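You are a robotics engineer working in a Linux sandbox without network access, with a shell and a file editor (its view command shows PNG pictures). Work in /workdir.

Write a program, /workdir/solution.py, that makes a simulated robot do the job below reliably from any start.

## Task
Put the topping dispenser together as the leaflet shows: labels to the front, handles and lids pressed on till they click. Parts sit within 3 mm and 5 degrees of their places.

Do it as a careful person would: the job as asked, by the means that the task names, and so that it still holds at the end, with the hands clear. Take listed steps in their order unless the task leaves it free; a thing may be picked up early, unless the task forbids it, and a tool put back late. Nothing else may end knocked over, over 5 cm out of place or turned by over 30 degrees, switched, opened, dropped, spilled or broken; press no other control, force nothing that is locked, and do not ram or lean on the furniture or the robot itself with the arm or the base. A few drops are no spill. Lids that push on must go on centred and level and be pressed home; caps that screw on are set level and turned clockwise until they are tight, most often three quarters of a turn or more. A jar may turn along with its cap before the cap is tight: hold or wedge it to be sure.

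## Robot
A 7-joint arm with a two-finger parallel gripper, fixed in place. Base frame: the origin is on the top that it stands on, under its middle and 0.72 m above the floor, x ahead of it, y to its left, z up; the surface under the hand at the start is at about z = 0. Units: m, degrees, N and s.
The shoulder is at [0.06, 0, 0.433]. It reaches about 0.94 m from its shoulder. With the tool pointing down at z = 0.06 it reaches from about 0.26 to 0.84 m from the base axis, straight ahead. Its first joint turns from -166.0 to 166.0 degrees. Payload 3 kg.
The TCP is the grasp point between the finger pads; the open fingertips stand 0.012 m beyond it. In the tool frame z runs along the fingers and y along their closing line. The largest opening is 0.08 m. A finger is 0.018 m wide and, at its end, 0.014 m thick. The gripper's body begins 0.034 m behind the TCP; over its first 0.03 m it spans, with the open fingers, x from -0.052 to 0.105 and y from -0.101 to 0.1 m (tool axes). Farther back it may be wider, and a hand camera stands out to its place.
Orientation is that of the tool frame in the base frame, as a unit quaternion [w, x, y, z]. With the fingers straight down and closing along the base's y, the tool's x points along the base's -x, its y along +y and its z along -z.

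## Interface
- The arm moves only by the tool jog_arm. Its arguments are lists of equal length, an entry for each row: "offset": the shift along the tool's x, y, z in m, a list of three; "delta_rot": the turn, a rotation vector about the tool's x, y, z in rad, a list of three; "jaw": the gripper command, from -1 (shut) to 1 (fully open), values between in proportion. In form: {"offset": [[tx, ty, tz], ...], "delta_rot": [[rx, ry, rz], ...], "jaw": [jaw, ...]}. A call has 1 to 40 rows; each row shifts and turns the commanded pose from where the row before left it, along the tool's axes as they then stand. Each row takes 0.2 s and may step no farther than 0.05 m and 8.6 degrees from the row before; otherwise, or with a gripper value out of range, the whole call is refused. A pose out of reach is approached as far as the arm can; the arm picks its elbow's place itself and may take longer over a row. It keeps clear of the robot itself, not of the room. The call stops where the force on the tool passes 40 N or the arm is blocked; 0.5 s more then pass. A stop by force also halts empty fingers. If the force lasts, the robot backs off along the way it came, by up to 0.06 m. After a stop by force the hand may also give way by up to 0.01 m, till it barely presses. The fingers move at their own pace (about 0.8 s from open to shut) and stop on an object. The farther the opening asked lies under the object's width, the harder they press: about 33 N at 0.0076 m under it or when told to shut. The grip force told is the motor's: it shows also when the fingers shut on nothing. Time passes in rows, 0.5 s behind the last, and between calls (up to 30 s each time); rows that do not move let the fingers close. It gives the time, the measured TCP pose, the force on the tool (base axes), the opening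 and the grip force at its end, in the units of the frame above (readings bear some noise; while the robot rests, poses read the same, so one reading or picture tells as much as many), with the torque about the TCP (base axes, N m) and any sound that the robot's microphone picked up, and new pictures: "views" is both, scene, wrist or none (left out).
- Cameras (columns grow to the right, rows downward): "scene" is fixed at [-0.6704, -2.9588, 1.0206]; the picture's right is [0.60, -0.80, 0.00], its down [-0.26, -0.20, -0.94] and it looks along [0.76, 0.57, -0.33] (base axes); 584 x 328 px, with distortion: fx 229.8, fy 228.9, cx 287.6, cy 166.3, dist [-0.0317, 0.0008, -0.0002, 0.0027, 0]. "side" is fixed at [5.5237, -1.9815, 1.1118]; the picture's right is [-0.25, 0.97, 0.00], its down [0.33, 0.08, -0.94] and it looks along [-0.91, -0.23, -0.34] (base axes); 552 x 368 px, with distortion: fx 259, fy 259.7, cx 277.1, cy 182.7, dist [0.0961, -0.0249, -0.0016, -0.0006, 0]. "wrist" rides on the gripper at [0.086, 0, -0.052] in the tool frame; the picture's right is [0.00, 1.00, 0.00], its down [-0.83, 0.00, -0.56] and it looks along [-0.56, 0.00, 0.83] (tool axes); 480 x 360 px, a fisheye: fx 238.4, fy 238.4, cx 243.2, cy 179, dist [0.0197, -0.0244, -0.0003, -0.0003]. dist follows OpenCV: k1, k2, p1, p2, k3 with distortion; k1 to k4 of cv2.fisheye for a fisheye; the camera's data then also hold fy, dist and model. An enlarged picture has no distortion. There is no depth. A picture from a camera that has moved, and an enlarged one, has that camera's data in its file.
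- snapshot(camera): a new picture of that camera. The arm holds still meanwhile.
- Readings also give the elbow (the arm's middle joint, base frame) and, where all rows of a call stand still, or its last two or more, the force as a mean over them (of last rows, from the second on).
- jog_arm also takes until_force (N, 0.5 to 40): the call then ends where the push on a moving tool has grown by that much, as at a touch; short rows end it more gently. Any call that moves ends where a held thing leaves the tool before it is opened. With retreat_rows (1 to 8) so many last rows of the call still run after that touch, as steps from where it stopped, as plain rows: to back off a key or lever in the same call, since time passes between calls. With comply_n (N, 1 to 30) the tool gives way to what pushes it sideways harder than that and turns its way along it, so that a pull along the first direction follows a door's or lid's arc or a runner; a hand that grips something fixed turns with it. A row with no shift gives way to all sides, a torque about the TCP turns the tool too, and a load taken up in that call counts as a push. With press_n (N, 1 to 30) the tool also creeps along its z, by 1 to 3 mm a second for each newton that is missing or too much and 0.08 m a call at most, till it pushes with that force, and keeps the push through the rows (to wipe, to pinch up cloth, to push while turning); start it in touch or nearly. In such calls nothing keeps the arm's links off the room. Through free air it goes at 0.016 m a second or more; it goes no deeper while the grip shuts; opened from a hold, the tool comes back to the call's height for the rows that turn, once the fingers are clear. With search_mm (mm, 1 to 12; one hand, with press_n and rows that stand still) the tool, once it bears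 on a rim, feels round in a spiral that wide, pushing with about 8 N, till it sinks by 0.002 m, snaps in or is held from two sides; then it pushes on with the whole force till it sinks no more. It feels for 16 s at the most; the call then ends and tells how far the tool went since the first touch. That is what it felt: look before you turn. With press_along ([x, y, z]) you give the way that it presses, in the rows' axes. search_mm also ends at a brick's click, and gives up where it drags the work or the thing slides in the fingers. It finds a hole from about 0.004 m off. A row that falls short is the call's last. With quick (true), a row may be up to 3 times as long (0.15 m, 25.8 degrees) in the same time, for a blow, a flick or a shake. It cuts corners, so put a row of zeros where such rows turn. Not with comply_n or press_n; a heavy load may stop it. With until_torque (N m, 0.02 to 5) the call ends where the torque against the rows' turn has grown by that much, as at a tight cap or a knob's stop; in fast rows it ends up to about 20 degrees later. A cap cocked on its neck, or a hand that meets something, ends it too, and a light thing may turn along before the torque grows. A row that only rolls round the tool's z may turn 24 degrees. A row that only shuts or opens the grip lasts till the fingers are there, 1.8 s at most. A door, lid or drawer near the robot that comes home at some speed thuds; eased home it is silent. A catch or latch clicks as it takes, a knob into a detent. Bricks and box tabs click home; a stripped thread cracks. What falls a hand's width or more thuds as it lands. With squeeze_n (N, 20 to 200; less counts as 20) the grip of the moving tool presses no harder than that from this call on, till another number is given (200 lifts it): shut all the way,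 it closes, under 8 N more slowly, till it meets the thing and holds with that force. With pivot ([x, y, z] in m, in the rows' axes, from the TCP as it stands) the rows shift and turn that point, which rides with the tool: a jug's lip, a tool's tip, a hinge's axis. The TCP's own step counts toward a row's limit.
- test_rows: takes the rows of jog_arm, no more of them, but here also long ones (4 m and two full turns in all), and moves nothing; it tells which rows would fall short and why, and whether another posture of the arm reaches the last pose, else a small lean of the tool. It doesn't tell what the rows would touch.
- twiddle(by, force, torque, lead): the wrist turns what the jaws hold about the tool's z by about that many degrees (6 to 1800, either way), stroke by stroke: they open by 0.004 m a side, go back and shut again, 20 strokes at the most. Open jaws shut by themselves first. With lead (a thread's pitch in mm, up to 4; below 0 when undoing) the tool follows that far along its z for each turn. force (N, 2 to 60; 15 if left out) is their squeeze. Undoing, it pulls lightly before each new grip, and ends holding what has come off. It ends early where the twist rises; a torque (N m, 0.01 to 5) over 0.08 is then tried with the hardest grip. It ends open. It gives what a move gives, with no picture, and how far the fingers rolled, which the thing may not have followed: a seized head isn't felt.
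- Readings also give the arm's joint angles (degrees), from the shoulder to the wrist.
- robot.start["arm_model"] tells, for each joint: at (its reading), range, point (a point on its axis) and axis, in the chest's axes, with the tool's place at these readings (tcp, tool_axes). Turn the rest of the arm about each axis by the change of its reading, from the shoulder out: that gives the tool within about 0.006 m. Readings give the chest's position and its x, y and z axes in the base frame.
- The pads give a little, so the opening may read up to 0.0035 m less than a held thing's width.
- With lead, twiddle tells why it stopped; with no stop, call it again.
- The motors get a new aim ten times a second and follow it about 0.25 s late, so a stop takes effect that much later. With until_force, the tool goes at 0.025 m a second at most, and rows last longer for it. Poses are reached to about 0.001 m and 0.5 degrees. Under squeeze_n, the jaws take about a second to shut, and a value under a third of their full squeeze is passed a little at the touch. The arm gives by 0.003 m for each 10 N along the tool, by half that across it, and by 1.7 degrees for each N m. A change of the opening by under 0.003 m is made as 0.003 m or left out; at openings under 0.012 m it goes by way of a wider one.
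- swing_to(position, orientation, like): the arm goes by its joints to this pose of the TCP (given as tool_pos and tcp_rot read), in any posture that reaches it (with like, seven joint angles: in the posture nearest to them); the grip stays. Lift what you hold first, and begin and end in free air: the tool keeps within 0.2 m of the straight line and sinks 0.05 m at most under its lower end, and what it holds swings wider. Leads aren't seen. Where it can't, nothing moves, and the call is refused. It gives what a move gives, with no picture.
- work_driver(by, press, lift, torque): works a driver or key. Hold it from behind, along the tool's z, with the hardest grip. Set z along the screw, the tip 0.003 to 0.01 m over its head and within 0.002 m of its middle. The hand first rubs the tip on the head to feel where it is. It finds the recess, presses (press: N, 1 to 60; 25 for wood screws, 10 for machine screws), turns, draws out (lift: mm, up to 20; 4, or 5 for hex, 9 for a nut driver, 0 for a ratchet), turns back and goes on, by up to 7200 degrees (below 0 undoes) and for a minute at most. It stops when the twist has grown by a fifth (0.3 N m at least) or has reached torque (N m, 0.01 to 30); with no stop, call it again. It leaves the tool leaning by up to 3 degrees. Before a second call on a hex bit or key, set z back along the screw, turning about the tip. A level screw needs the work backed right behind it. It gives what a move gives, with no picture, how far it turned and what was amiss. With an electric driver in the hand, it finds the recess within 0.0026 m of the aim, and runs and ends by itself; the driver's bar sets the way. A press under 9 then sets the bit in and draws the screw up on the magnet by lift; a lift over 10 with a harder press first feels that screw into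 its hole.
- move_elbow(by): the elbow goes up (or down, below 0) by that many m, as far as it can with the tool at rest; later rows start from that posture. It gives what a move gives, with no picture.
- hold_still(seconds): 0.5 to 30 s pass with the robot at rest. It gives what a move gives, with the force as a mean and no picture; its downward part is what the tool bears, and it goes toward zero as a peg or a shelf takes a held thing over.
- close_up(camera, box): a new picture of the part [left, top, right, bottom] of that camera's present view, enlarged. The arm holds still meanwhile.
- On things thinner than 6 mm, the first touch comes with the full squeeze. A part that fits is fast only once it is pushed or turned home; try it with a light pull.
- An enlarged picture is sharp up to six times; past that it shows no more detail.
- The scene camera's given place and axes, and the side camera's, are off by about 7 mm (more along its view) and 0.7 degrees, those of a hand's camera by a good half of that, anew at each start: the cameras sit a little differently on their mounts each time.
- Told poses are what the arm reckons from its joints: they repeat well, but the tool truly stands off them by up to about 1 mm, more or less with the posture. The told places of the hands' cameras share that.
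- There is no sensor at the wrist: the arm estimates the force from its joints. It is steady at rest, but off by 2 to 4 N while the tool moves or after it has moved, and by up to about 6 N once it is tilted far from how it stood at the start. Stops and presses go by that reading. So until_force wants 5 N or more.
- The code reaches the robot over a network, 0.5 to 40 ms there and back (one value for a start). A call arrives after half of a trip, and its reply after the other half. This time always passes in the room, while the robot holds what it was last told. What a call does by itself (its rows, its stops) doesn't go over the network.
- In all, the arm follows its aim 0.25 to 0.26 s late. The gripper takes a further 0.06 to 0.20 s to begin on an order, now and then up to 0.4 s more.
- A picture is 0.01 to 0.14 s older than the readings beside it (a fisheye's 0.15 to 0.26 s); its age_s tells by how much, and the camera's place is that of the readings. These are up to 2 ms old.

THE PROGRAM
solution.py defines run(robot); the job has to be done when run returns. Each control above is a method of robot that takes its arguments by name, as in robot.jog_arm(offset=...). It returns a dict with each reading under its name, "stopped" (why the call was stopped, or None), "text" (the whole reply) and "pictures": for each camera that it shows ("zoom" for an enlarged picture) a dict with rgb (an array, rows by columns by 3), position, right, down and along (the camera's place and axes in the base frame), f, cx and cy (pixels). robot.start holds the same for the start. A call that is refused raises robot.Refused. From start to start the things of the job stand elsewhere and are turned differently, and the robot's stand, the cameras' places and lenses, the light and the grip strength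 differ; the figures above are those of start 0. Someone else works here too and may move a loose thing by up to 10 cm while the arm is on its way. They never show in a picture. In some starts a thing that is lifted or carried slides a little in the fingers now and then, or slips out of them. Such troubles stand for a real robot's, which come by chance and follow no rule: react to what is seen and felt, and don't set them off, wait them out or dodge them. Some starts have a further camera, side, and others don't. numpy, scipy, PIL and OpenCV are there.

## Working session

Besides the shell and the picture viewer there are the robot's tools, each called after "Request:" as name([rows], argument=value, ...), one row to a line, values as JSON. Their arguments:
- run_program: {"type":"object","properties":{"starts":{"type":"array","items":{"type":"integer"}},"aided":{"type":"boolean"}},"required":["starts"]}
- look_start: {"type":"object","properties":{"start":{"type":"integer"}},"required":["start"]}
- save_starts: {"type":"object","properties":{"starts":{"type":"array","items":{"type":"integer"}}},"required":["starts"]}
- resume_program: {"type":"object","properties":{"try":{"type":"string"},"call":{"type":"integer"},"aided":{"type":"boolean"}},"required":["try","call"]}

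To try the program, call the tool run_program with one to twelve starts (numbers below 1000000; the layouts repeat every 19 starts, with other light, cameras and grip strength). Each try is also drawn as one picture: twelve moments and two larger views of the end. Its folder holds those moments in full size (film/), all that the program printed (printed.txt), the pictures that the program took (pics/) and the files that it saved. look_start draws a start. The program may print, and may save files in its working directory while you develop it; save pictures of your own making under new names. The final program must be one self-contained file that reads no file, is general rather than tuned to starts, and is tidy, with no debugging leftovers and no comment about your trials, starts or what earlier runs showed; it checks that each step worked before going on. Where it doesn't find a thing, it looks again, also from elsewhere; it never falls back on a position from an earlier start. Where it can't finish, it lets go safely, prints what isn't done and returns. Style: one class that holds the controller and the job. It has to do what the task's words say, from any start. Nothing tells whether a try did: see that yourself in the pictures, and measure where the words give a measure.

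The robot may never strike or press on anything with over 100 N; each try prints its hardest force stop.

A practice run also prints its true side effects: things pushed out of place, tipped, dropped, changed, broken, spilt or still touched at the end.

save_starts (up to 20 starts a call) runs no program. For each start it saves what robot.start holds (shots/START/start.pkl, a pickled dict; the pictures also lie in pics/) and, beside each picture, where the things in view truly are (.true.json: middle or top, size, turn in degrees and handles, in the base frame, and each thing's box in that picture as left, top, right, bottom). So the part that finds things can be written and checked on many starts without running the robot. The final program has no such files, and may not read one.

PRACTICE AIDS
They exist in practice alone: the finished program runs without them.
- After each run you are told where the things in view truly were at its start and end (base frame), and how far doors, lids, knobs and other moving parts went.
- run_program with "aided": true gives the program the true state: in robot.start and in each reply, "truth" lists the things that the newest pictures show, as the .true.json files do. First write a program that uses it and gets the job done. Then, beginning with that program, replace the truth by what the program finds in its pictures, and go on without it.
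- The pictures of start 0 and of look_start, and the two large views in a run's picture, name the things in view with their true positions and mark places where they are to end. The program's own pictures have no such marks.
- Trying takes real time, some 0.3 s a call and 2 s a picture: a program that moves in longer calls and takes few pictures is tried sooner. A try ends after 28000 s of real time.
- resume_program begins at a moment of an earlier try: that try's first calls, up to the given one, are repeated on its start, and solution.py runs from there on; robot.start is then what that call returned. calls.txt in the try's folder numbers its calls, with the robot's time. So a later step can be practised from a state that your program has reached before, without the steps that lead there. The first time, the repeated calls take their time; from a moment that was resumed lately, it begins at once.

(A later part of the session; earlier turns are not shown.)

```bash
cd /workdir && cat src/d_shapes.py src/e_fit.py src/f_find.py
```

```text
    # ----------------------------------------------------------------- shapes

    @staticmethod
    def block(xs, ys, zs):
        return np.array(list(itertools.product(xs, ys, zs)), float)

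    @staticmethod
    def lathe(profile, axis=2, sides=24, at=(0, 0, 0)):
        """Corners of a round solid with the profile [(place along the axis, radius), ...]."""
        angles = np.arange(sides) * 2 * np.pi / sides
        rings = np.array([[radius * np.cos(angle), radius * np.sin(angle), place]
                          for place, radius in profile for angle in angles])
        return np.roll(rings, axis + 1, 1) + at

    @classmethod
    def tube(cls, outer, inner, zs):
        """The four walls of a square tube."""
        walls = [cls.block(xs, (-outer, outer), zs) for xs in ((-outer, -inner), (inner, outer))]
        return walls + [cls.block((-inner, inner), ys, zs) for ys in ((-outer, -inner), (inner, outer))]

    @staticmethod
    def make_shape(solids, spacing, inner=1.0):
        """Faces and edge samples of a union of convex solids whose corners are given in mm.

        inner is the trust in those edges that are seen against the shape itself.
        """
        hulls = [ConvexHull(corners * MM) for corners in solids]
        faces = [np.unique(hull.equations.round(7), axis=0) for hull in hulls]
        rows = []
        for hull in hulls:
            for facet, corner in np.argwhere(hull.neighbors > np.arange(hull.nsimplex)[:, None]):
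                normals = hull.equations[[facet, hull.neighbors[facet, corner]], :3]
                a, b = hull.points[np.delete(hull.simplices[facet], corner)]
                length = np.linalg.norm(b - a)
                count = max(1, round(length / (spacing * MM)))
                if normals[0] @ normals[1] < 0.9999:
                    rows += [[*(a + (b - a) * (index + 0.5) / count), *((b - a) / length),
                              *normals.ravel(), length / count] for index in range(count)]
        rows = np.array(rows)
        for shares in ((1, 1), (1, -0.6), (-0.6, 1)):
            probes = rows[:, :3] + 0.1 * MM * (shares[0] * rows[:, 6:9] + shares[1] * rows[:, 9:12])
            buried = [(probes @ face[:, :3].T + face[:, 3]).max(1) < -1e-6 for face in faces]
            rows = rows[~np.any(buried, 0)]
        corners = np.vstack(solids) * MM
        return SimpleNamespace(faces=faces, points=rows[:, :3], tangents=rows[:, 3:6],
                               normals=rows[:, 6:12].reshape(-1, 2, 3), lengths=rows[:, 12],
                               corners=corners[ConvexHull(corners).vertices], inner=inner,
                               middle=(corners.min(0) + corners.max(0)) / 2)

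    def make_shapes(self):
        """The things, turned as in the finished dispenser, whose front is toward -y."""
        block, lathe, tube = self.block, self.lathe, self.tube
        plate = (97.3, 104.5)
        stand = [block((-105, 105), (-63, 63), (0.8, 8)), block((-105, 105), (55, 63), (8, 97.3)),
                 block((-105, 105), (-37.5, -19.8), plate), block((-105, 105), (25.1, 63), plate)]
        stand += [block(xs, (-19.8, 25.1), plate) for xs in ((-105, -72.5), (-27.5, 27.5), (72.5, 105))]
        stand += [block((x - 30, x + 30), (-39.7, -37.5), (82.3, 104.5)) for x in (-50, 50)]
        stand += [lathe([(8, 36), (9, 36)], sides=48, at=(x, -5, 0)) for x in (-50, 50)]
        chute = tube(28, 25, (29, 49)) + [block(xs, (-28, 28), (49, 83.8)) for xs in ((-28, -25), (25, 28))]
        chute += [np.array([[sx * x, sy * y, z] for y in (25, 28) for x, z in
                            ((25, 49), (4.4, 49), (4.4, 80.8), (7.2, 83.8), (25, 83.8))])
                  for sx in (-1, 1) for sy in (-1, 1)]
        chute += [np.vstack([block((-22, 22), (-22, 22), (18, 28)), block((-16, 16), (-16, 16), [0])]),
                  block((-28, 28), (-28, 28), (28, 29))]
        vane = block((0, 20), (-15.6, 29.5), (-0.8, 0.8))
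        wheel = [self.apply(self.turn("y", angle), vane) for angle in range(0, 360, 60)]
        wheel += [lathe(profile, 1, 16) for profile in (
            [(-39, 3), (-38, 4), (38, 4), (39, 3)], [(-26.1, 6.5), (-23.2, 6.5)], [(-15.6, 7), (29.5, 7)])]
        hopper = tube(28, 25, (11, 95)) + [block((-24.8, 24.8), (-24.8, 24.8), (0, 10)),
                                           block((-28, 28), (-28, 28), (10, 11))]
        lid = [block((-27.75, 27.75), (-27.75, 27.75), (6.4, 10.1)), block((-24.1, 24.1), (-24.1, 24.1), (0, 6.4)),
               lathe([(10.1, 9.2), (23.9, 9.2), (25.3, 7.2)])]
        handle, core = (self.make_shape([lathe([(-9.9, 14), (-8, 16.1), (end, 16.1)], 1, 32)], 4) for end in (9.9, 7.7))
        bore = self.make_shape([lathe([(y - 0.1, radius), (y, radius)], 1, 16) for y, radius in ((9.9, 5.9), (8, 4.15))], 4)
        for key in ("points", "tangents", "normals", "lengths"):
            setattr(handle, key, np.concatenate([getattr(handle, key), getattr(bore, key)]))
        handle.faces = core.faces
        leaflet = [np.vstack([block((-210, 210), (-96, -94), [0]), block((-210, 210), (56, 58), [265])])]
        return {"leaflet": self.make_shape(leaflet, 10),
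                "stand": self.make_shape(stand, 6), "chute": self.make_shape(chute, 3),
                "wheel": self.make_shape(wheel, 3, 0.4), "hopper": self.make_shape(hopper, 3),
                "lid": self.make_shape(lid, 3, 0.25), "handle": handle}

    def blocked(self, shape, pose, points, eye):
        """Which of the points the shape hides from the eye."""
        back = np.linalg.inv(pose)
        points, eye = self.apply(back, points), self.apply(back, eye)
        hidden = np.zeros(len(points), bool)
        for face in shape.faces:
            near = points @ face[:, :3].T + face[:, 3] + 0.05 * MM
            far = face[:, :3] @ eye + face[:, 3] + 0.05 * MM
            share = near / np.where(near == far, 1e-12, near - far)
            enter = np.where(near > 0, np.where(far > 0, 2, share), 0).max(1)
            hidden |= enter < np.where(far > 0, share, 1).min(1, where=near <= 0, initial=1)
        return hidden

    @staticmethod
    def hand_boxes(opening):
        """The hand as boxes (x, y and z limits in mm, tool frame); the first six are its fingers."""
        gap = opening / MM / 2
        fingers = [((-half, half), sorted((side * gap, side * (gap + thick))), zs) for side in (-1, 1)
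                   for half, thick, zs in ((9.5, 15, (-4.5, 12)), (10.5, 22, (-14, -4.5)), (11, 27, (-34, -14)))]
        return np.array(fingers + [
            ((-22, 22), (-101, 101), (-60, -34)), ((-32, 32), (-101, 101), (-110, -55)),
            ((-52, -28), (-25, 25), (-85, -40)), ((-48, 48), (-48, 48), (-260, -110)),
            ((30, 90), (-15, 15), (-110, -60)), ((68, 105), (-22, 22), (-75, -34))], float)

    def hand(self, view):
        """The fingers and the hand's body as a screen in the view."""
        if not hasattr(view, "hand"):
            gap = view.opening / MM / 2
            outlines = ([(0, 11.5), (15, 11.5), (0, -5), (15, -5)], [(8, -4.5), (17.5, -4.5), (16.5, -22), (26.5, -21)],
                        [(10.5, -21), (26.5, -21), (8.5, -34), (26.5, -34)])
            solids = [np.array([[x, side * (gap + y), z] for x in (-9.5, 9.5) for y, z in outline])
                      for side in (-1, 1) for outline in outlines]
            solids += [self.block(*box) for box in self.hand_boxes(0)[6:8]]
            view.hand = [(self.make_shape(solids, 100), view.tool)]
        return view.hand

    # ------------------------------------------------------------ model fitting

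    def eye(self, view):
        return (view.told @ self.mount)[:3, 3]

    @staticmethod
    def in_frame(view, pixels, border=3):
        inside = ((pixels > border) & (pixels < np.array(view.rgb.shape[1::-1]) - border - 1)).all(-1)
        return inside if view.dist is None else inside & (np.linalg.norm(pixels - view.centre, axis=-1) < 1.1 * view.f)

    @staticmethod
    def sample(image, pixels):
        flat = np.asarray(pixels, np.float32).reshape(len(pixels), -1, 2)
        values = cv2.remap(image, flat, None, cv2.INTER_LINEAR, borderMode=cv2.BORDER_REPLICATE)
        return values.reshape(pixels.shape[:-1] + image.shape[2:])

    @staticmethod
    def tones(view):
        """The picture, smoothed and with its dark tones lifted."""
        if not hasattr(view, "tones"):
            view.tones = cv2.GaussianBlur((view.rgb.astype(np.float32) / 255 + 0.02) ** 0.7, (0, 0), 0.8)
        return view.tones

    def hidden(self, view, points, screens):
        """Which of the points lie outside the picture or behind one of the (shape, pose) screens."""
        hidden = ~self.in_frame(view, self.project(view, points))
        for shape, pose in screens:
            hidden[~hidden] = self.blocked(shape, pose, points[~hidden], self.eye(view))
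        return hidden

    def edges(self, view, shape, pose, screens=()):
        """The edge samples in view: their indices, their normals in the picture and their weights."""
        eye = self.apply(np.linalg.inv(pose), self.eye(view))
        rays = eye - shape.points
        rays /= np.linalg.norm(rays, axis=1, keepdims=True)
        facing = np.einsum("nkj,nj->nk", shape.normals, rays)
        outline = (facing > 0).sum(1) == 1
        crease = (facing > 0.1).all(1) & (np.prod(shape.normals, 1).sum(1) < 0.85)
        index = np.flatnonzero(outline | crease)
        index = index[~self.hidden(view, self.apply(pose, shape.points[index]), [(shape, pose), *screens])]
        ends = [self.project(view, self.apply(pose, shape.points[index] + way * shape.tangents[index]))
                for way in (-MM / 2, MM / 2)]
        along = ends[1] - ends[0]
        scale = np.linalg.norm(along, axis=1) + 1e-9
        weights = shape.lengths[index] / MM * scale * np.where(outline[index], 1, 0.5)
        if shape.inner < 1:
            beside = shape.points[index] + 0.4 * MM * shape.normals[index].sum(1)
            weights[self.blocked(shape, np.eye(4), 3 * beside - 2 * eye, eye)] *= shape.inner
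        return index, along[:, ::-1] * [1, -1] / scale[:, None], weights

    def find_edges(self, view, pixels, normals, reach):
        """For each pixel, how far along its normal the picture has an edge, and how clear that is."""
        steps = np.arange(-np.ceil(1.5 * reach) - 2, np.ceil(1.5 * reach) + 3)
        line = pixels[:, None] + steps[:, None] * normals[:, None]
        side = (normals[:, ::-1] * [1, -1])[:, None]
        profile = sum(self.sample(self.tones(view), line + way * side) for way in (-2, 0, 2)) / 3
        slope = np.linalg.norm(profile[:, 2:] - profile[:, :-2], axis=2)
        before, middle, after = slope[:, :-2], slope[:, 1:-1], slope[:, 2:]
        places = steps[2:-2] + 0.5 * (before - after) / np.minimum(before - 2 * middle + after, -1e-9)
        clarity = np.where((middle >= before) & (middle > after), middle ** 2 / (middle ** 2 + 0.04 ** 2), 0)
        best = np.argmax(clarity * middle ** 0.25 * np.exp(-0.5 * np.minimum((places / reach) ** 2, 50)), 1)
        rows = np.arange(len(pixels))
        return np.where(clarity[rows, best] > 0, places[rows, best], 0), clarity[rows, best]

    def fit(self, shape, pose, views, spread, screens=(), reach=(8, 5, 3, 2, 1.5, 1.5), axes=None,
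            mount_spread=None, start=None):
        """Fits the pose to the edges in the views; returns it and the share of its edges that agree.

        spread tells how far it may shift (mm) and turn (degrees) about its middle in the given axes.
        With mount_spread, the camera's place on the hand is fitted too.
        """
        frame = self.shift(*self.apply(pose, shape.middle))
        frame[:3, :3] = np.eye(3) if axes is None else axes[:3, :3]
        local, mount = np.linalg.solve(frame, pose), self.mount
        units = np.tile(np.repeat([MM, np.radians(1)], 3), 2)
        spread = np.r_[spread, np.zeros(6) if mount_spread is None else mount_spread] * units
        free = np.flatnonzero(spread)

        def place(state):
            self.mount = mount @ self.screw(state[6:])
            return frame @ self.screw(state[:6]) @ local

        def pixels(state, view, index):
            return self.project(view, self.apply(place(state), shape.points[index]))

        state, agree, total = np.zeros(12), 0.0, 0.0
        if start is not None:
            state[free] = self.between(frame, start @ np.linalg.inv(local))[free]
        for width in reach:
            slopes, misses, weights, agree, total = [], [], [], 0.0, 0.0
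            for view in views:
                index, normals, weight = self.edges(view, shape, place(state), [*screens, *self.hand(view)])
                if len(index) == 0:
                    continue
                base = pixels(state, view, index)
                miss, clarity = self.find_edges(view, base, normals, width)
                slopes.append(np.stack([((pixels(state + 1e-5 * np.eye(12)[k], view, index) - base) * normals).sum(1)
                                        for k in free], 1) / 1e-5)
                misses.append(miss)
                pixel = np.linalg.norm(frame[:3, 3] - self.eye(view)) / view.f / MM
                weights.append(weight * clarity * (0.1 if mount_spread is None else min(1, 300 * pixel ** 2 / weight.sum())))
                agree += weight @ (clarity / (1 + (miss / 1.4) ** 4))
                total += weight.sum()
            if not slopes:
                break
            slope, miss, weight = np.vstack(slopes), np.concatenate(misses), np.concatenate(weights)
            step = np.zeros(len(free))
            for _ in range(4):
                robust = weight / (1 + ((miss - slope @ step) / (0.4 * width)) ** 2) ** 2 / (0.4 * width) ** 2
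                step = np.linalg.solve(slope.T * robust @ slope + np.diag(spread[free] ** -2.0),
                                       slope.T * robust @ miss - state[free] / spread[free] ** 2)
            state[free] += step
        return place(state), agree / max(total, 1e-9)

    # ---------------------------------------------------------------- finding

    @staticmethod
    def grain(image, blur):
        """Edge strength, from 0 to 1, times the cosine and sine of twice the edge's direction."""
        dx, dy = (cv2.Sobel(image, cv2.CV_32F, *order) / 4 for order in ((1, 0), (0, 1)))
        field = np.dstack([(dx * dx - dy * dy).sum(2), 2 * (dx * dy).sum(2)])
        field /= np.linalg.norm(field, axis=2, keepdims=True) + 0.12 ** 2
        return cv2.GaussianBlur(field, (0, 0), blur) * max(1.0, 0.7 * blur)

    @staticmethod
    def doubled(normals):
        return np.c_[normals[:, 0] ** 2 - normals[:, 1] ** 2, 2 * normals[:, 0] * normals[:, 1]]

    def scan(self, shape, poses, views, span, step, screens=(), ways=np.eye(3)[:2]):
        """Slides each pose over a grid along two ways; the best of each, best first, with its score."""
        ticks = np.arange(-round(span / step), round(span / step) + 1) * step
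        grid = np.array(list(itertools.product(ticks, ticks)))
        middle = self.apply(poses[0], shape.middle)
        fields = [self.grain(self.tones(view), max(0.6, 0.5 * step * view.f / np.linalg.norm(middle - self.eye(view))))
                  for view in views]
        found = []
        for pose in poses:
            score, total = np.zeros(len(grid)), 1e-9
            for view, field in zip(views, fields):
                index, normals, weights = self.edges(view, shape, pose, [*screens, *self.hand(view)])
                if len(index) < 5:
                    continue
                marks = np.cumsum(weights)
                few = np.searchsorted(marks, (np.arange(60) + 0.5) / 60 * marks[-1])
                points = self.apply(pose, shape.points[index[few]])
                values = self.sample(field, self.project(view, points[:, None] + grid @ ways))
                score += np.einsum("ngk,nk->g", values, self.doubled(normals[few])) * marks[-1] / 60
                total += marks[-1]
            found.append((score.max() / total, self.shift(*grid[score.argmax()] @ ways) @ pose))
        return sorted(found, key=lambda entry: -entry[0])

    def match(self, shape, poses, views, span, step, screens=(), spread=(5, 5, 0, 0, 0, 8), axes=None,
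              ways=np.eye(3)[:2], tries=3, shakes=0):
        """The best fit from a scan round the poses, and the share of its edges that agree."""
        middle = self.apply(poses[0], shape.middle)
        first = max(2, *(step * view.f / np.linalg.norm(middle - self.eye(view)) for view in views))
        reach = np.maximum(first * np.array([1, 0.7, 0.5, 0.3, 0.2, 0]), 1.5)
        fits = [self.fit(shape, pose, views, spread, screens, reach, axes)
                for _, pose in self.scan(shape, poses, views, span, step, screens, ways)[:tries]]
        return self.shake(shape, *max(fits, key=lambda entry: entry[1]), views, spread, screens, axes, shakes)

    def shake(self, shape, pose, score, views, spread, screens=(), axes=None, count=12):
        """Fits anew from poses close by, since an edge is easily taken for its neighbour."""
        frame = self.shift(*self.apply(pose, shape.middle))
        frame[:3, :3] = np.eye(3) if axes is None else axes[:3, :3]
        sizes = np.minimum(spread, [3.2, 3.2, 3.2, 6, 6, 6]) * np.repeat([MM, np.radians(1)], 3)
        index, patience = 0, count
        while index < min(patience, 4 * count):
            index += 1
            shares = (2 * (index * np.sqrt([2, 3, 5, 7, 11, 13]) % 1) - 1) * (1 if index % 2 else 0.5)
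            start = frame @ self.screw(sizes * shares) @ np.linalg.solve(frame, pose)
            other, agree = self.fit(shape, pose, views, spread, screens, (4, 2.5, 1.5, 1.5), axes, start=start)
            if agree > score + 0.02:
                patience = index + count
            if agree > score:
                pose, score = other, agree
        return pose, score

    def level(self, height):
        """A grid of points over the table within reach, at a height."""
        xs, ys = np.arange(-0.3, 1.0, self.CELL), np.arange(-1.0, 1.0, self.CELL)
        return np.dstack([*np.meshgrid(xs, ys), np.full((len(ys), len(xs)), height)])

    def seen(self, view, cells, screens):
        coarse = cells[::3, ::3]
        seen = ~self.hidden(view, coarse.reshape(-1, 3), [*screens, *self.hand(view)])
        seen = cv2.erode(seen.reshape(coarse.shape[:2]).astype(np.float32), np.ones((3, 3)))
        return cv2.resize(seen, cells.shape[1::-1], interpolation=cv2.INTER_NEAREST)

    def peaks(self, score, apart, count):
        """Rows and columns of the highest local maxima within the arm's reach."""
        reach = np.linalg.norm(self.level(0)[..., :2] - self.shoulder[:2], axis=2)
        highest = ndimage.maximum_filter(score, int(2 * apart / self.CELL) + 1)
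        tops = np.argwhere((score == highest) & (score > 0) & (reach > 0.13) & (reach < 0.84))
        return [tuple(top) for top in tops[np.argsort(-score[tuple(tops.T)])[:count]]]

    def sweep(self, shape, heights, views, count):
        """Likely poses of a large upright thing, by its level edges at the given heights."""
        layers = []
        for height in heights:
            cells = self.level(height)
            seen = [self.seen(view, cells, [])[..., None] for view in views]
            field = sum(share * self.grain(self.sample(self.tones(view), self.project(view, cells)), 1.0)
                        for view, share in zip(views, seen)) / (sum(seen) + 0.5)
            level = np.flatnonzero((np.abs(shape.points[:, 2] - height) < MM / 10))
            layers.append((np.pad(field, ((70, 70), (70, 70), (0, 0))), level[::len(level) // 50 + 1]))
        rows, columns = cells.shape[:2]
        best, best_yaw = np.zeros((2, rows, columns), np.float32)
        for yaw in np.arange(0, 360, 2.5):
            turn, score = self.turn("z", yaw), np.zeros((rows, columns), np.float32)
            for field, index in layers:
                offsets = np.rint(self.apply(turn, shape.points[index]) / self.CELL).astype(int) + 70
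                ways = -self.doubled(self.apply(turn, shape.tangents[index])).astype(np.float32)
                for (x, y, _), way in zip(offsets, ways):
                    score += cv2.transform(field[y:y + rows, x:x + columns], way[None])
            best_yaw[score > best] = yaw
            best = np.maximum(best, score)
        return [self.shift(*cells[top][:2]) @ self.turn("z", best_yaw[top]) for top in self.peaks(best, 0.02, count)]

    @staticmethod
    def likeness(view, colour):
        """For each pixel, how much it looks like the colour; for black and white, on a log scale."""
        rgb = view.rgb.astype(np.float32) / 255
        if colour in ("black", "white"):
            return np.log(rgb.max(2) + 0.08) * -1 if colour == "black" else np.log(rgb.min(2) + 0.25) * 2
        hue, saturation, value = cv2.split(cv2.cvtColor(rgb, cv2.COLOR_RGB2HSV))
        middle, width, least = {"red": (0, 11, 0.5), "orange": (23, 12, 0.5), "green": (120, 35, 0.25)}[colour]
        return ((np.abs((hue - middle + 180) % 360 - 180) < width) & (saturation > least) & (value > 0.12)).astype(np.float32)

    def spots(self, colour, height, radius, views, screens, count):
        """Places where a patch of the colour stands out from what is round it."""
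        cells = self.level(height)
        ticks = np.arange(-16, 17) * self.CELL
        away = np.hypot(*np.meshgrid(ticks, ticks))
        inner, ring = (mask / np.float32(mask.sum()) for mask in
                       (away < 0.85 * radius, (away > 1.3 * radius) & (away < 1.3 * radius + 0.016)))
        votes, count_seen = 0, 0.3
        for view in views:
            seen = self.seen(view, cells, screens)
            patch = self.sample(self.likeness(view, colour), self.project(view, cells))
            votes = votes + seen * np.clip(cv2.filter2D(patch, -1, inner - ring), 0, 0.8)
            count_seen = count_seen + seen
        score = cv2.GaussianBlur(votes / count_seen, (0, 0), 1)
        return [(cells[top], score[top]) for top in self.peaks(score - 0.08, 0.025, count)]

    def tint(self, view, shape, pose, colour):
        """From 0 to 1, how well the picture's colour inside the shape's outline suits the colour."""
        outline = cv2.convexHull(np.rint(self.project(view, self.apply(pose, shape.corners))).astype(np.int32))
        mask = cv2.fillConvexPoly(np.zeros(view.rgb.shape[:2], np.uint8), outline, 1)
        if mask.sum() < 10:
            return 0.0
        ring = cv2.dilate(mask, np.ones((int(0.5 * mask.sum() ** 0.5) + 3,) * 2)) > mask
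        likeness = self.likeness(view, colour)
        if colour in ("black", "white"):
            contrast = np.median(likeness[mask > 0]) - np.median(likeness[ring])
            inside = np.median(view.rgb[mask > 0], 0) + 40
            return float(np.clip(contrast / 0.3, 0, 1) * (inside.max() < 1.45 * inside.min()))
        return float(min(1, likeness[mask > 0].mean() / 0.5))

    def outlines(self, view, shape, poses):
        """For each pose, the corners of a polygon round the shape in the picture."""
        pixels = self.project(view, shape.corners @ poses[:, :3, :3].swapaxes(1, 2) + poses[:, None, :3, 3])
        angles = np.arange(16) * np.pi / 8
        return np.take_along_axis(pixels, (pixels @ [np.cos(angles), np.sin(angles)]).argmax(1)[..., None], 1)

    def unexplained(self, view, colour):
        """The likeness to the colour, blanked out where the view shows a known thing of that colour."""
        image = cv2.GaussianBlur(self.likeness(view, colour), (0, 0), 1)
        for thing in self.others():
            if thing.colour == colour and self.showing([view], self.middle(thing)):
                outline = self.outlines(view, self.shapes[thing.kind], thing.pose[None])
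                cv2.fillConvexPoly(image, np.rint(outline[0]).astype(np.int32), np.nan)
        return image

    def contrast(self, view, image, field, shape, poses):
        """For each pose, how much higher the image is just inside the shape's outline than just
        outside, and how well the outline follows the edges in the field."""
        corners = self.outlines(view, shape, poses)
        sides, centres = np.roll(corners, -1, 1) - corners, corners.mean(1, keepdims=True)
        spokes = np.hstack([corners + share * sides - centres for share in (0.25, 0.75)])
        sides = np.hstack([sides, sides])
        lengths = np.linalg.norm(sides, axis=2) + 1e-9
        steps = sum(np.nan_to_num(self.sample(image, centres + (1 - share) * spokes)
                                  - self.sample(image, centres + (1 + share) * spokes)).clip(-0.4, 0.4)
                    for share in (0.04, 0.12, 0.35))
        ways = self.doubled((sides / lengths[..., None]).reshape(-1, 2)).reshape(sides.shape)
        edges = -(self.sample(field, centres + spokes) * ways).sum(2)
        hidden = self.hidden(view, poses[:, :3, :3] @ shape.middle + poses[:, :3, 3], self.hand(view))
        return ~hidden * np.average(0.5 * steps + 0.5 * edges * (steps > 0), 1, lengths)

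    def rummage(self, kind, colour, places, views):
        """Poses of a part that may lie any way up near any of the places, bred to suit its patch
        of colour in the views. They come with their scores, the best first."""
        shape, images = self.shapes[kind], [self.unexplained(view, colour) for view in views]
        pixels = [np.linalg.norm(places.mean(0) - self.eye(view)) / view.f for view in views]
        turns = Rotation.from_quat(self.random.normal(size=(len(places), 4)))
        for size in np.geomspace(1, 0.15, 16):
            poses = np.tile(np.eye(4), (len(places), 1, 1))
            places[:, 2] = np.maximum(places[:, 2], (turns.as_matrix()[:, 2] @ (shape.middle - shape.corners).T).max(1))
            poses[:, :3, :3], poses[:, :3, 3] = turns.as_matrix(), places - turns.apply(shape.middle)
            fields = [self.grain(self.tones(view), max(0.8, 6 * MM * size / pixel)) for view, pixel in zip(views, pixels)]
            scores = np.mean([self.contrast(*sight, shape, poses) for sight in zip(views, images, fields)], 0)
            order = np.argsort(-scores)[:2000]
            marks = np.c_[places, 0.05 * poses[:, :3, "xyz".index(self.PARTS[kind].twins[0])]][order]
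            betters = np.tril(cdist(marks, marks) < 0.025, -1).sum(1)
            parents = np.repeat(order[betters < 4][:160], 16)
            noise = size * self.random.normal(size=(len(parents), 6)) * (np.arange(len(parents)) % 16 > 0)[:, None]
            places, turns = places[parents] + 7 * MM * noise[:, :3], Rotation.from_rotvec(0.35 * noise[:, 3:]) * turns[parents]
        return [(poses[index], scores[index]) for index in order[betters == 0]]
```

```bash
cd /workdir && cat src/g_plan.py
```

```text
    # -------------------------------------------------------------- clearance

    def boxes(self, kind, poses):
        """Centres, axes (as rows) and half sizes of the boxes round a thing, for each of the poses."""
        rows = np.array(self.BOUNDS[kind], float)
        limits = rows[:, :6].reshape(-1, 3, 2) * MM
        frames = np.array([self.turn("x", row[6]) @ self.shift(*box.mean(1)) for row, box in zip(rows, limits)])
        return self.placed_boxes(np.asarray(poses)[:, None] @ frames, np.diff(limits)[..., 0] / 2)

    def hand_at(self, poses, opening, first=0):
        limits = self.hand_boxes(opening)[first:] * MM
        frames = np.array([self.shift(*box.mean(1)) for box in limits])
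        return self.placed_boxes(np.asarray(poses)[:, None] @ frames, np.diff(limits)[..., 0] / 2)

    def laden(self, poses, opening):
        """The boxes round the hand and round what it holds."""
        hand = self.hand_at(poses, opening)
        if not self.held:
            return hand
        return [np.concatenate(pair, 1) for pair in zip(hand, self.boxes(self.held.kind, poses @ self.grip))]

    @staticmethod
    def placed_boxes(frames, halves):
        centres = frames[..., :3, 3]
        return centres, frames[..., :3, :3].swapaxes(-1, -2), np.broadcast_to(halves, centres.shape)

    @staticmethod
    def lowest(boxes):
        centres, axes, halves = boxes
        return (centres[..., 2] - (np.abs(axes[..., 2]) * halves).sum(-1)).min(1)

    def separation(self, boxes, thing):
        """For each row of boxes, at least how far it is from the thing."""
        centres, axes, halves = boxes
        others, other_axes, other_halves = (part[0] for part in self.boxes(thing.kind, [thing.pose]))
        offsets = others - centres[:, :, None]
        gaps = (np.linalg.norm(offsets, axis=3) - np.linalg.norm(halves, axis=2)[..., None]
                - np.linalg.norm(other_halves, axis=1))
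        row, box, other = np.nonzero(gaps < 0.08)
        own, their = axes[row, box], other_axes[other]
        tests = np.concatenate([own, their, np.cross(own[:, :, None], their[:, None]).reshape(-1, 9, 3)], 1)
        sizes = np.linalg.norm(tests, axis=2)
        spans = (np.abs(tests @ offsets[row, box, other, :, None])
                 - np.abs(tests @ own.swapaxes(1, 2)) @ halves[row, box, :, None]
                 - np.abs(tests @ their.swapaxes(1, 2)) @ other_halves[other, :, None])[..., 0]
        gaps[row, box, other] = np.where(sizes > 0.01, spans / np.maximum(sizes, 0.01), -1).max(1, initial=-1)
        return gaps.min((1, 2))

    def others(self, *skip):
        return [thing for thing in self.things if not any(thing is one for one in (self.held, *skip))]

    def gaps(self, angles, opening, things):
        """For each row of joint angles, how far the hand, its load and the forearm stay from each thing."""
        poses, points, axes = self.forward(angles)
        wrist, across = points[:, 5], axes[:, 5]
        forearm = points[:, 3] - wrist
        forearm -= across * (forearm * across).sum(1, keepdims=True)
        forearm /= np.linalg.norm(forearm, axis=1, keepdims=True)
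        frame = np.stack([across, forearm, np.cross(across, forearm)], 1)
        arm = (np.stack([wrist, wrist + 0.2 * forearm], 1), np.stack([frame, frame], 1),
               np.broadcast_to([[0.1, 0.05, 0.05], [0.08, 0.15, 0.06]], (len(wrist), 2, 3)))
        hand = self.laden(poses, opening)
        both = [np.concatenate(pair, 1) for pair in zip(hand, arm)]
        return np.array([self.separation(hand if thing.kind == "robot" else both, thing) for thing in things]).T

    def clearance(self, poses, opening, things):
        """The gaps to the things at each tool pose, and the room left in the joints."""
        angles, room = self.postures(poses)
        return self.gaps(angles, opening, things), room

    # ----------------------------------------------------------------- travel

    def opening(self):
        return self.width if self.held else max(self.reading["grip_width"], 0.04 * (self.jaw + 1))

    def inside(self, places):
        """How far the places lie inside the area that the things were found on, and so on the table."""
        sides = ConvexHull(self.table).equations
        return -(places[..., :2] @ sides[:, :2].T + sides[:, 2]).max(-1)

    @staticmethod
    def cheapest(costs):
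        """The nodes on the cheapest way from the first to the last; a cost of 0 means no link. Empty if there is none."""
        after = dijkstra(costs, indices=len(costs) - 1, return_predecessors=True)[1]
        nodes = [0]
        while after[nodes[-1]] >= 0:
            nodes.append(after[nodes[-1]])
        return nodes if len(nodes) > 1 else []

    def leeway(self, angles):
        """For each row of joint angles: the tool pose, and the height over the table and the gaps to all things."""
        poses = self.forward(angles)[0]
        return poses, np.c_[self.lowest(self.laden(poses, self.opening())), self.gaps(angles, self.opening(), self.others())]

    def safe(self, angles, ends):
        """Which rows of joint angles keep well over the table and off all things; the nearer
        they are to one of the ends, as leeway gives them, the more it counts that those don't."""
        (poses, gaps), (end_poses, end_gaps) = self.leeway(angles), ends
        turned = np.arccos(((np.einsum("nij,mij->nm", poses[:, :3, :3], end_poses[:, :3, :3]) - 1) / 2).clip(-1, 1))
        away = (cdist(poses[:, :2, 3], end_poses[:, :2, 3]) + 0.1 * turned - 0.015).clip(0)
        need = (np.minimum(end_gaps - 3 * MM, 2 * MM) + 0.25 * away[..., None]).min(1).clip(None, 0.025)
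        need[:, 0] = (end_gaps[:, 0] - 3 * MM + 0.6 * away).min(1).clip(None, 0.115)
        return (gaps > need).all(1)

    def sweep_of(self, first, last):
        """Joint angles at short steps from one posture to another."""
        return np.linspace(first, last, int(np.abs(last - first).max() / 0.04) + 6)

    def route(self, goal):
        """Postures that lead to the goal by the joints, through free air. Empty if none are found."""
        (last,), (room,) = self.postures([goal])
        if room < 0:
            return []
        ends, vias = self.leeway(np.array([self.angles, last])), []
        a, b = self.to_polar(self.tool), self.to_polar(goal)
        for end in (a, b):
            offsets = self.random.uniform((-0.1, -30, 0, -30, 0, 0), (0.3, 30, 0.4, 30, 0, 0), (60, 6))
            offsets *= self.random.uniform(0.1, 1, (60, 1))
            vias += [end + (0, 0, up, 0, 0, 0) for up in (0.03, 0.06, 0.1, 0.15, 0.22, 0.3)]
            vias += [end * (1, 1, 1, 1, *[index % 2] * 2) + offset for index, offset in enumerate(offsets)]
        vias += [[radius, bearing, height, twist, 0, 0] for bearing, twist in np.linspace(a, b, 5)[:, [1, 3]]
                 for radius, height in ((0.36, 0.34), (0.42, 0.46), (0.55, 0.4))]
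        vias = [self.from_polar(via) for via in vias]
        angles, room = self.postures(vias)
        angles = np.vstack([self.nearby(vias[:66])[0][room[:66] > 2], angles[room > 4]])
        nodes = np.vstack([self.angles, angles[self.safe(angles, ends)], last])
        costs = 0.8 + cdist(nodes, nodes, "chebyshev") + 0.2 * cdist(nodes, nodes)
        passed = set()
        for _ in range(600):
            way = self.cheapest(costs)
            for link in set(zip(way, way[1:])) - passed:
                angles = self.sweep_of(*nodes[list(link)])
                places = self.forward(angles)[0][:, :3, 3]
                bulge = places - np.linspace(places[0], places[-1], len(places))
                if (np.linalg.norm(bulge, axis=1).max() > 0.16 or places[:, 2].min() < places[[0, -1], 2].min() - 0.03
                        or not self.safe(angles, ends).all()):
                    costs[link] = costs[link[::-1]] = np.inf
                    break
                passed.add(link)
            else:
                return nodes[way[1:]]
        return []

    def swing(self, angles):
        """Goes by the joints, which keeps the elbow from wandering off to a side. False if that is refused."""
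        pose = self.forward(angles[None])[0][0]
        x, y, z, w = Rotation.from_matrix(pose[:3, :3]).as_quat().tolist()
        try:
            self.note(self.robot.swing_to(position=pose[:3, 3].tolist(), orientation=[w, x, y, z],
                                          like=np.degrees(angles).tolist()))
        except self.robot.Refused as error:
            self.log("REFUSED", error)  #D
            return False
        if np.abs(self.angles - angles).max() > 0.15: self.log("swing off", np.degrees(angles), np.degrees(self.angles))  #D
        if self.reading["stopped"]:
            raise RuntimeError("the arm was stopped")
        return True

    def fly(self, goal):
        """Goes to the goal through the free air over everything. False if it doesn't get there."""
        for _ in range(4):
            way = self.route(goal)
            if len(way) not in (1, 2): self.log("route", len(way), self.to_polar(self.tool), self.to_polar(goal))  #D
            for angles in way:
                if not self.swing(angles):
                    poses = self.forward(self.sweep_of(self.angles, angles))[0][1:]
                    self.move([row for ends in zip([self.tool, *poses], poses) for row in self.line(*ends)])
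                    break
            if np.less(self.gap(self.tool, goal), (5 * MM, 2)).all():
                return self.move([], rest=2)
        return False

    def follow(self, way):
        """Runs along the tool poses: by rows, or in small hops by the joints where those are short
        of room or the elbow has wandered off. False if it doesn't get to the end."""
        upright, room = self.postures([self.tool, *way])
        done, hopped = 0, False
        while done < len(way):
            count = np.argmax(np.r_[room[done + 1:done + 13], 0] < 12)
            hopped = count == 0 or not hopped and np.abs(upright[done] - self.angles).max() > 0.4
            if hopped:
                count = min(2, len(way) - done)
                (angles,), (reached,) = self.nearby([way[done + count - 1]])
                gaps = self.leeway(self.sweep_of(self.angles, angles))[1]
                clear = (gaps > np.minimum(gaps[[0, -1]].min(0) - 2 * MM, 4 * MM)).all()
                self.log("hop", reached, clear, np.degrees(self.angles).round(), np.degrees(angles).round())  #D
                if not reached:
                    return False
            if not (hopped and clear and self.swing(angles) or self.move(way[done:done + count])):
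                return False
            done += count
        return self.move([], rest=2)

    def headroom(self, poses, goal):
        """The poses, each as low as the hand and its load may pass there on their way to the goal."""
        def gaps(tools):
            boxes = self.laden(tools, self.opening())
            return np.array([self.lowest(boxes), *(self.separation(boxes, thing) for thing in self.others()[1:])]).T

        ends = np.array([self.tool, goal])
        away = np.linalg.norm(poses[:, None, :2, 3] - ends[:, :2, 3], axis=2, keepdims=True)
        margins = (gaps(ends) + 0.2 * away).min(1).clip(8 * MM, 0.02)
        poses = poses.copy()
        poses[:, 2, 3] = 0.45
        for step in 0.22 / 2 ** np.arange(7):
            poses[(gaps(self.shift(z=-step) @ poses) > margins).all(1), 2, 3] -= step
        floor = np.full(len(poses), 0.0 if self.held else ends[:, 2, 3].min())
        floor[[0, -1]] = ends[:, 2, 3]
        poses[:, 2, 3] = np.maximum(poses[:, 2, 3], floor)
        return poses

    def trace(self, stations, goal):
        """Tool poses for the rows of a slow way through the stations, as low as can be."""
        polar = [self.to_polar(self.tool)]
        for station in stations[1:]:
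            count = max(abs(station[3:] - polar[-1][3:]).max() / 8, 2)
            polar += list(np.linspace(polar[-1], station, int(count) + 1)[1:])
        poses = self.headroom(np.array([self.from_polar(row) for row in polar]), goal)
        heights, order = ndimage.maximum_filter1d(poses[:, 2, 3], 3), np.arange(len(poses))
        poses[:, 2, 3] = (heights - 0.05 * np.abs(order - order[:, None])).max(1)
        return [row for ends in zip([self.tool, *poses], [*poses, goal]) for row in self.line(*ends, self.CREEP)]

    def low_way(self, goal):
        """Tool poses for a way to the goal on which a part that slips out falls least far, or None.

        Between the ends the hand is upright, or leans outward close to the robot, which leaves the joints more room.
        """
        start, end = self.to_polar(self.tool), self.to_polar(goal)
        places = np.vstack([self.tool[:3, 3], self.level(0)[::7, ::7].reshape(-1, 3), goal[:3, 3]])[:, :2]
        away = np.linalg.norm(places[:, None] - places[[0, -1]], axis=2)
        near = away.sum(1) < away[0, 1] + 0.22
        places, away = places[near], away[near] + 1e-6
        x, y = (places - self.shoulder[:2]).T
        polar = start + away[:, :1] / away.sum(1, keepdims=True) * (end - start)
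        polar[-1] = end
        shares = (1 - away / np.minimum(0.14, away[0, 1])).clip(0)
        polar[:, 4:] = shares @ [start[4:], end[4:]]
        polar[:, 0], polar[:, 1] = np.hypot(x, y), np.degrees(np.arctan2(y, x))
        outward = np.c_[np.sin(np.radians(polar[:, 3])), np.cos(np.radians(polar[:, 3]))]
        lacking = ((0.32 - polar[:, 0]) / 0.004).clip(None, 25) - (polar[:, 4:] * outward).sum(1)
        polar[:, 4:] += outward * np.minimum(lacking.clip(0), away.min(1) / 0.004)[:, None]
        poses = self.headroom(np.array([self.from_polar(row) for row in polar]), goal)
        gaps, room = self.clearance(poses, self.opening(), self.others())
        costs = (0.03 + self.lowest(self.laden(poses, self.opening())) + 2 * (0.03 - self.inside(places)).clip(0)
                 + 0.02 * (12 - room).clip(0) + 3 * ((room < 2) | (gaps.min(1) < 4 * MM)))
        lengths = cdist(poses[:, :3, 3], poses[:, :3, 3]) * (cdist(places, places) < 0.042)
        for _ in range(6):
            way = self.trace(polar[self.cheapest(lengths * (costs + costs[:, None]))], goal)
            gaps, room = self.clearance(way, self.opening(), self.others())
            snags = np.array(way)[(gaps.min(1) < 2 * MM) | (room < 0), :2, 3]
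            if not len(snags):
                return way
            self.log("snag", snags[0], gaps.min(), room.min())  #D
            costs += 3 * (cdist(places, snags).min(1) < 0.03)
        return None

    def creep(self, goal):
        """Goes to the goal slowly and low, between the things. False if it doesn't get there."""
        way = self.low_way(goal)
        self.log("creep", None if way is None else (len(way), np.array([pose[2, 3] for pose in way[::4]]) * 100 // 1))  #D
        return way is not None and self.follow(way)

    def go(self, goal):
        """Brings the hand to the goal, low if it holds something."""
        if not ((self.held and self.creep(goal) or self.fly(goal)) and self.settle(goal, 2 * MM)):
            raise RuntimeError("the arm can't get there")

    def rise(self, height):
        """Lifts the hand straight up, as far as it reaches."""
        self.follow(self.line(self.tool, self.shift(z=height) @ self.tool, 0.01))

    def screens(self, *skip):
        """The shapes and poses of what may hide other things."""
        held = [(self.shapes[self.held.kind], self.tool @ self.grip)] if self.held else []
        return [(self.shapes[thing.kind], thing.pose) for thing in self.others(*skip)[1:]] + (
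            [] if any(self.held is one for one in skip) else held)

    def aim(self, target, yaw, tilt, height):
        """The tool pose at that height from which the camera looks at the target."""
        camera = self.tool_pose((0, 0, height), yaw, tilt) @ self.LENS
        spot = camera[:3, 3] + camera[:3, 2] * (target[2] - camera[2, 3]) / camera[2, 2]
        return self.tool_pose(target - spot + (0, 0, height), yaw, tilt)

    def face(self, target, yaw=None, tilt=12, skip=(), normal=None):
        """Brings the camera to where it sees the target from above all that may stand about: looking about
        toward yaw if that is given, and from the front if it is a surface with a normal. False if it can't."""
        options = np.array(list(itertools.product(range(0, 360, 20), (-10, 0, 12, 25, 40), (0.3, 0.35, 0.42))))
        poses = [self.aim(target, *option) for option in options]
        gaps, room = self.clearance(poses, 0.08, self.others())
        twists = np.array([self.to_polar(pose)[3] for pose in [self.tool, *poses]])
        turns = np.abs(twists[1:] - twists[0]) / 6 if yaw is None else np.abs((options[:, 0] - yaw + 180) % 360 - 180)
        costs = turns + np.abs(options[:, 1] - tilt) + 200 * options[:, 2] + 3 * np.maximum(0, 25 - room)
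        usable = (gaps.min(1) > 0.035) & (room > 14)
        near = target + 0.02 * np.vstack([np.eye(3), -np.eye(3)[:2]])
        if normal is not None:
            usable &= (np.array(poses) @ self.LENS)[:, :3, 2] @ normal < -0.24
            near -= np.outer((near - target) @ normal, normal)
            near = np.vstack([near, target - (0, 0, 0.014)])
        order = np.flatnonzero(usable)[np.argsort(costs[usable])]
        eyes = (np.array(poses) @ self.LENS)[order, :3, 3]
        hidden = [np.any([self.blocked(*screen, near, eye) for screen in self.screens(*skip)], 0).sum() for eye in eyes]
        ranks = sorted(np.flatnonzero(np.less(hidden, 1 if normal is not None else 3)), key=hidden.__getitem__)
        return any(self.fly(poses[order[rank]]) for rank in ranks[:6])
```

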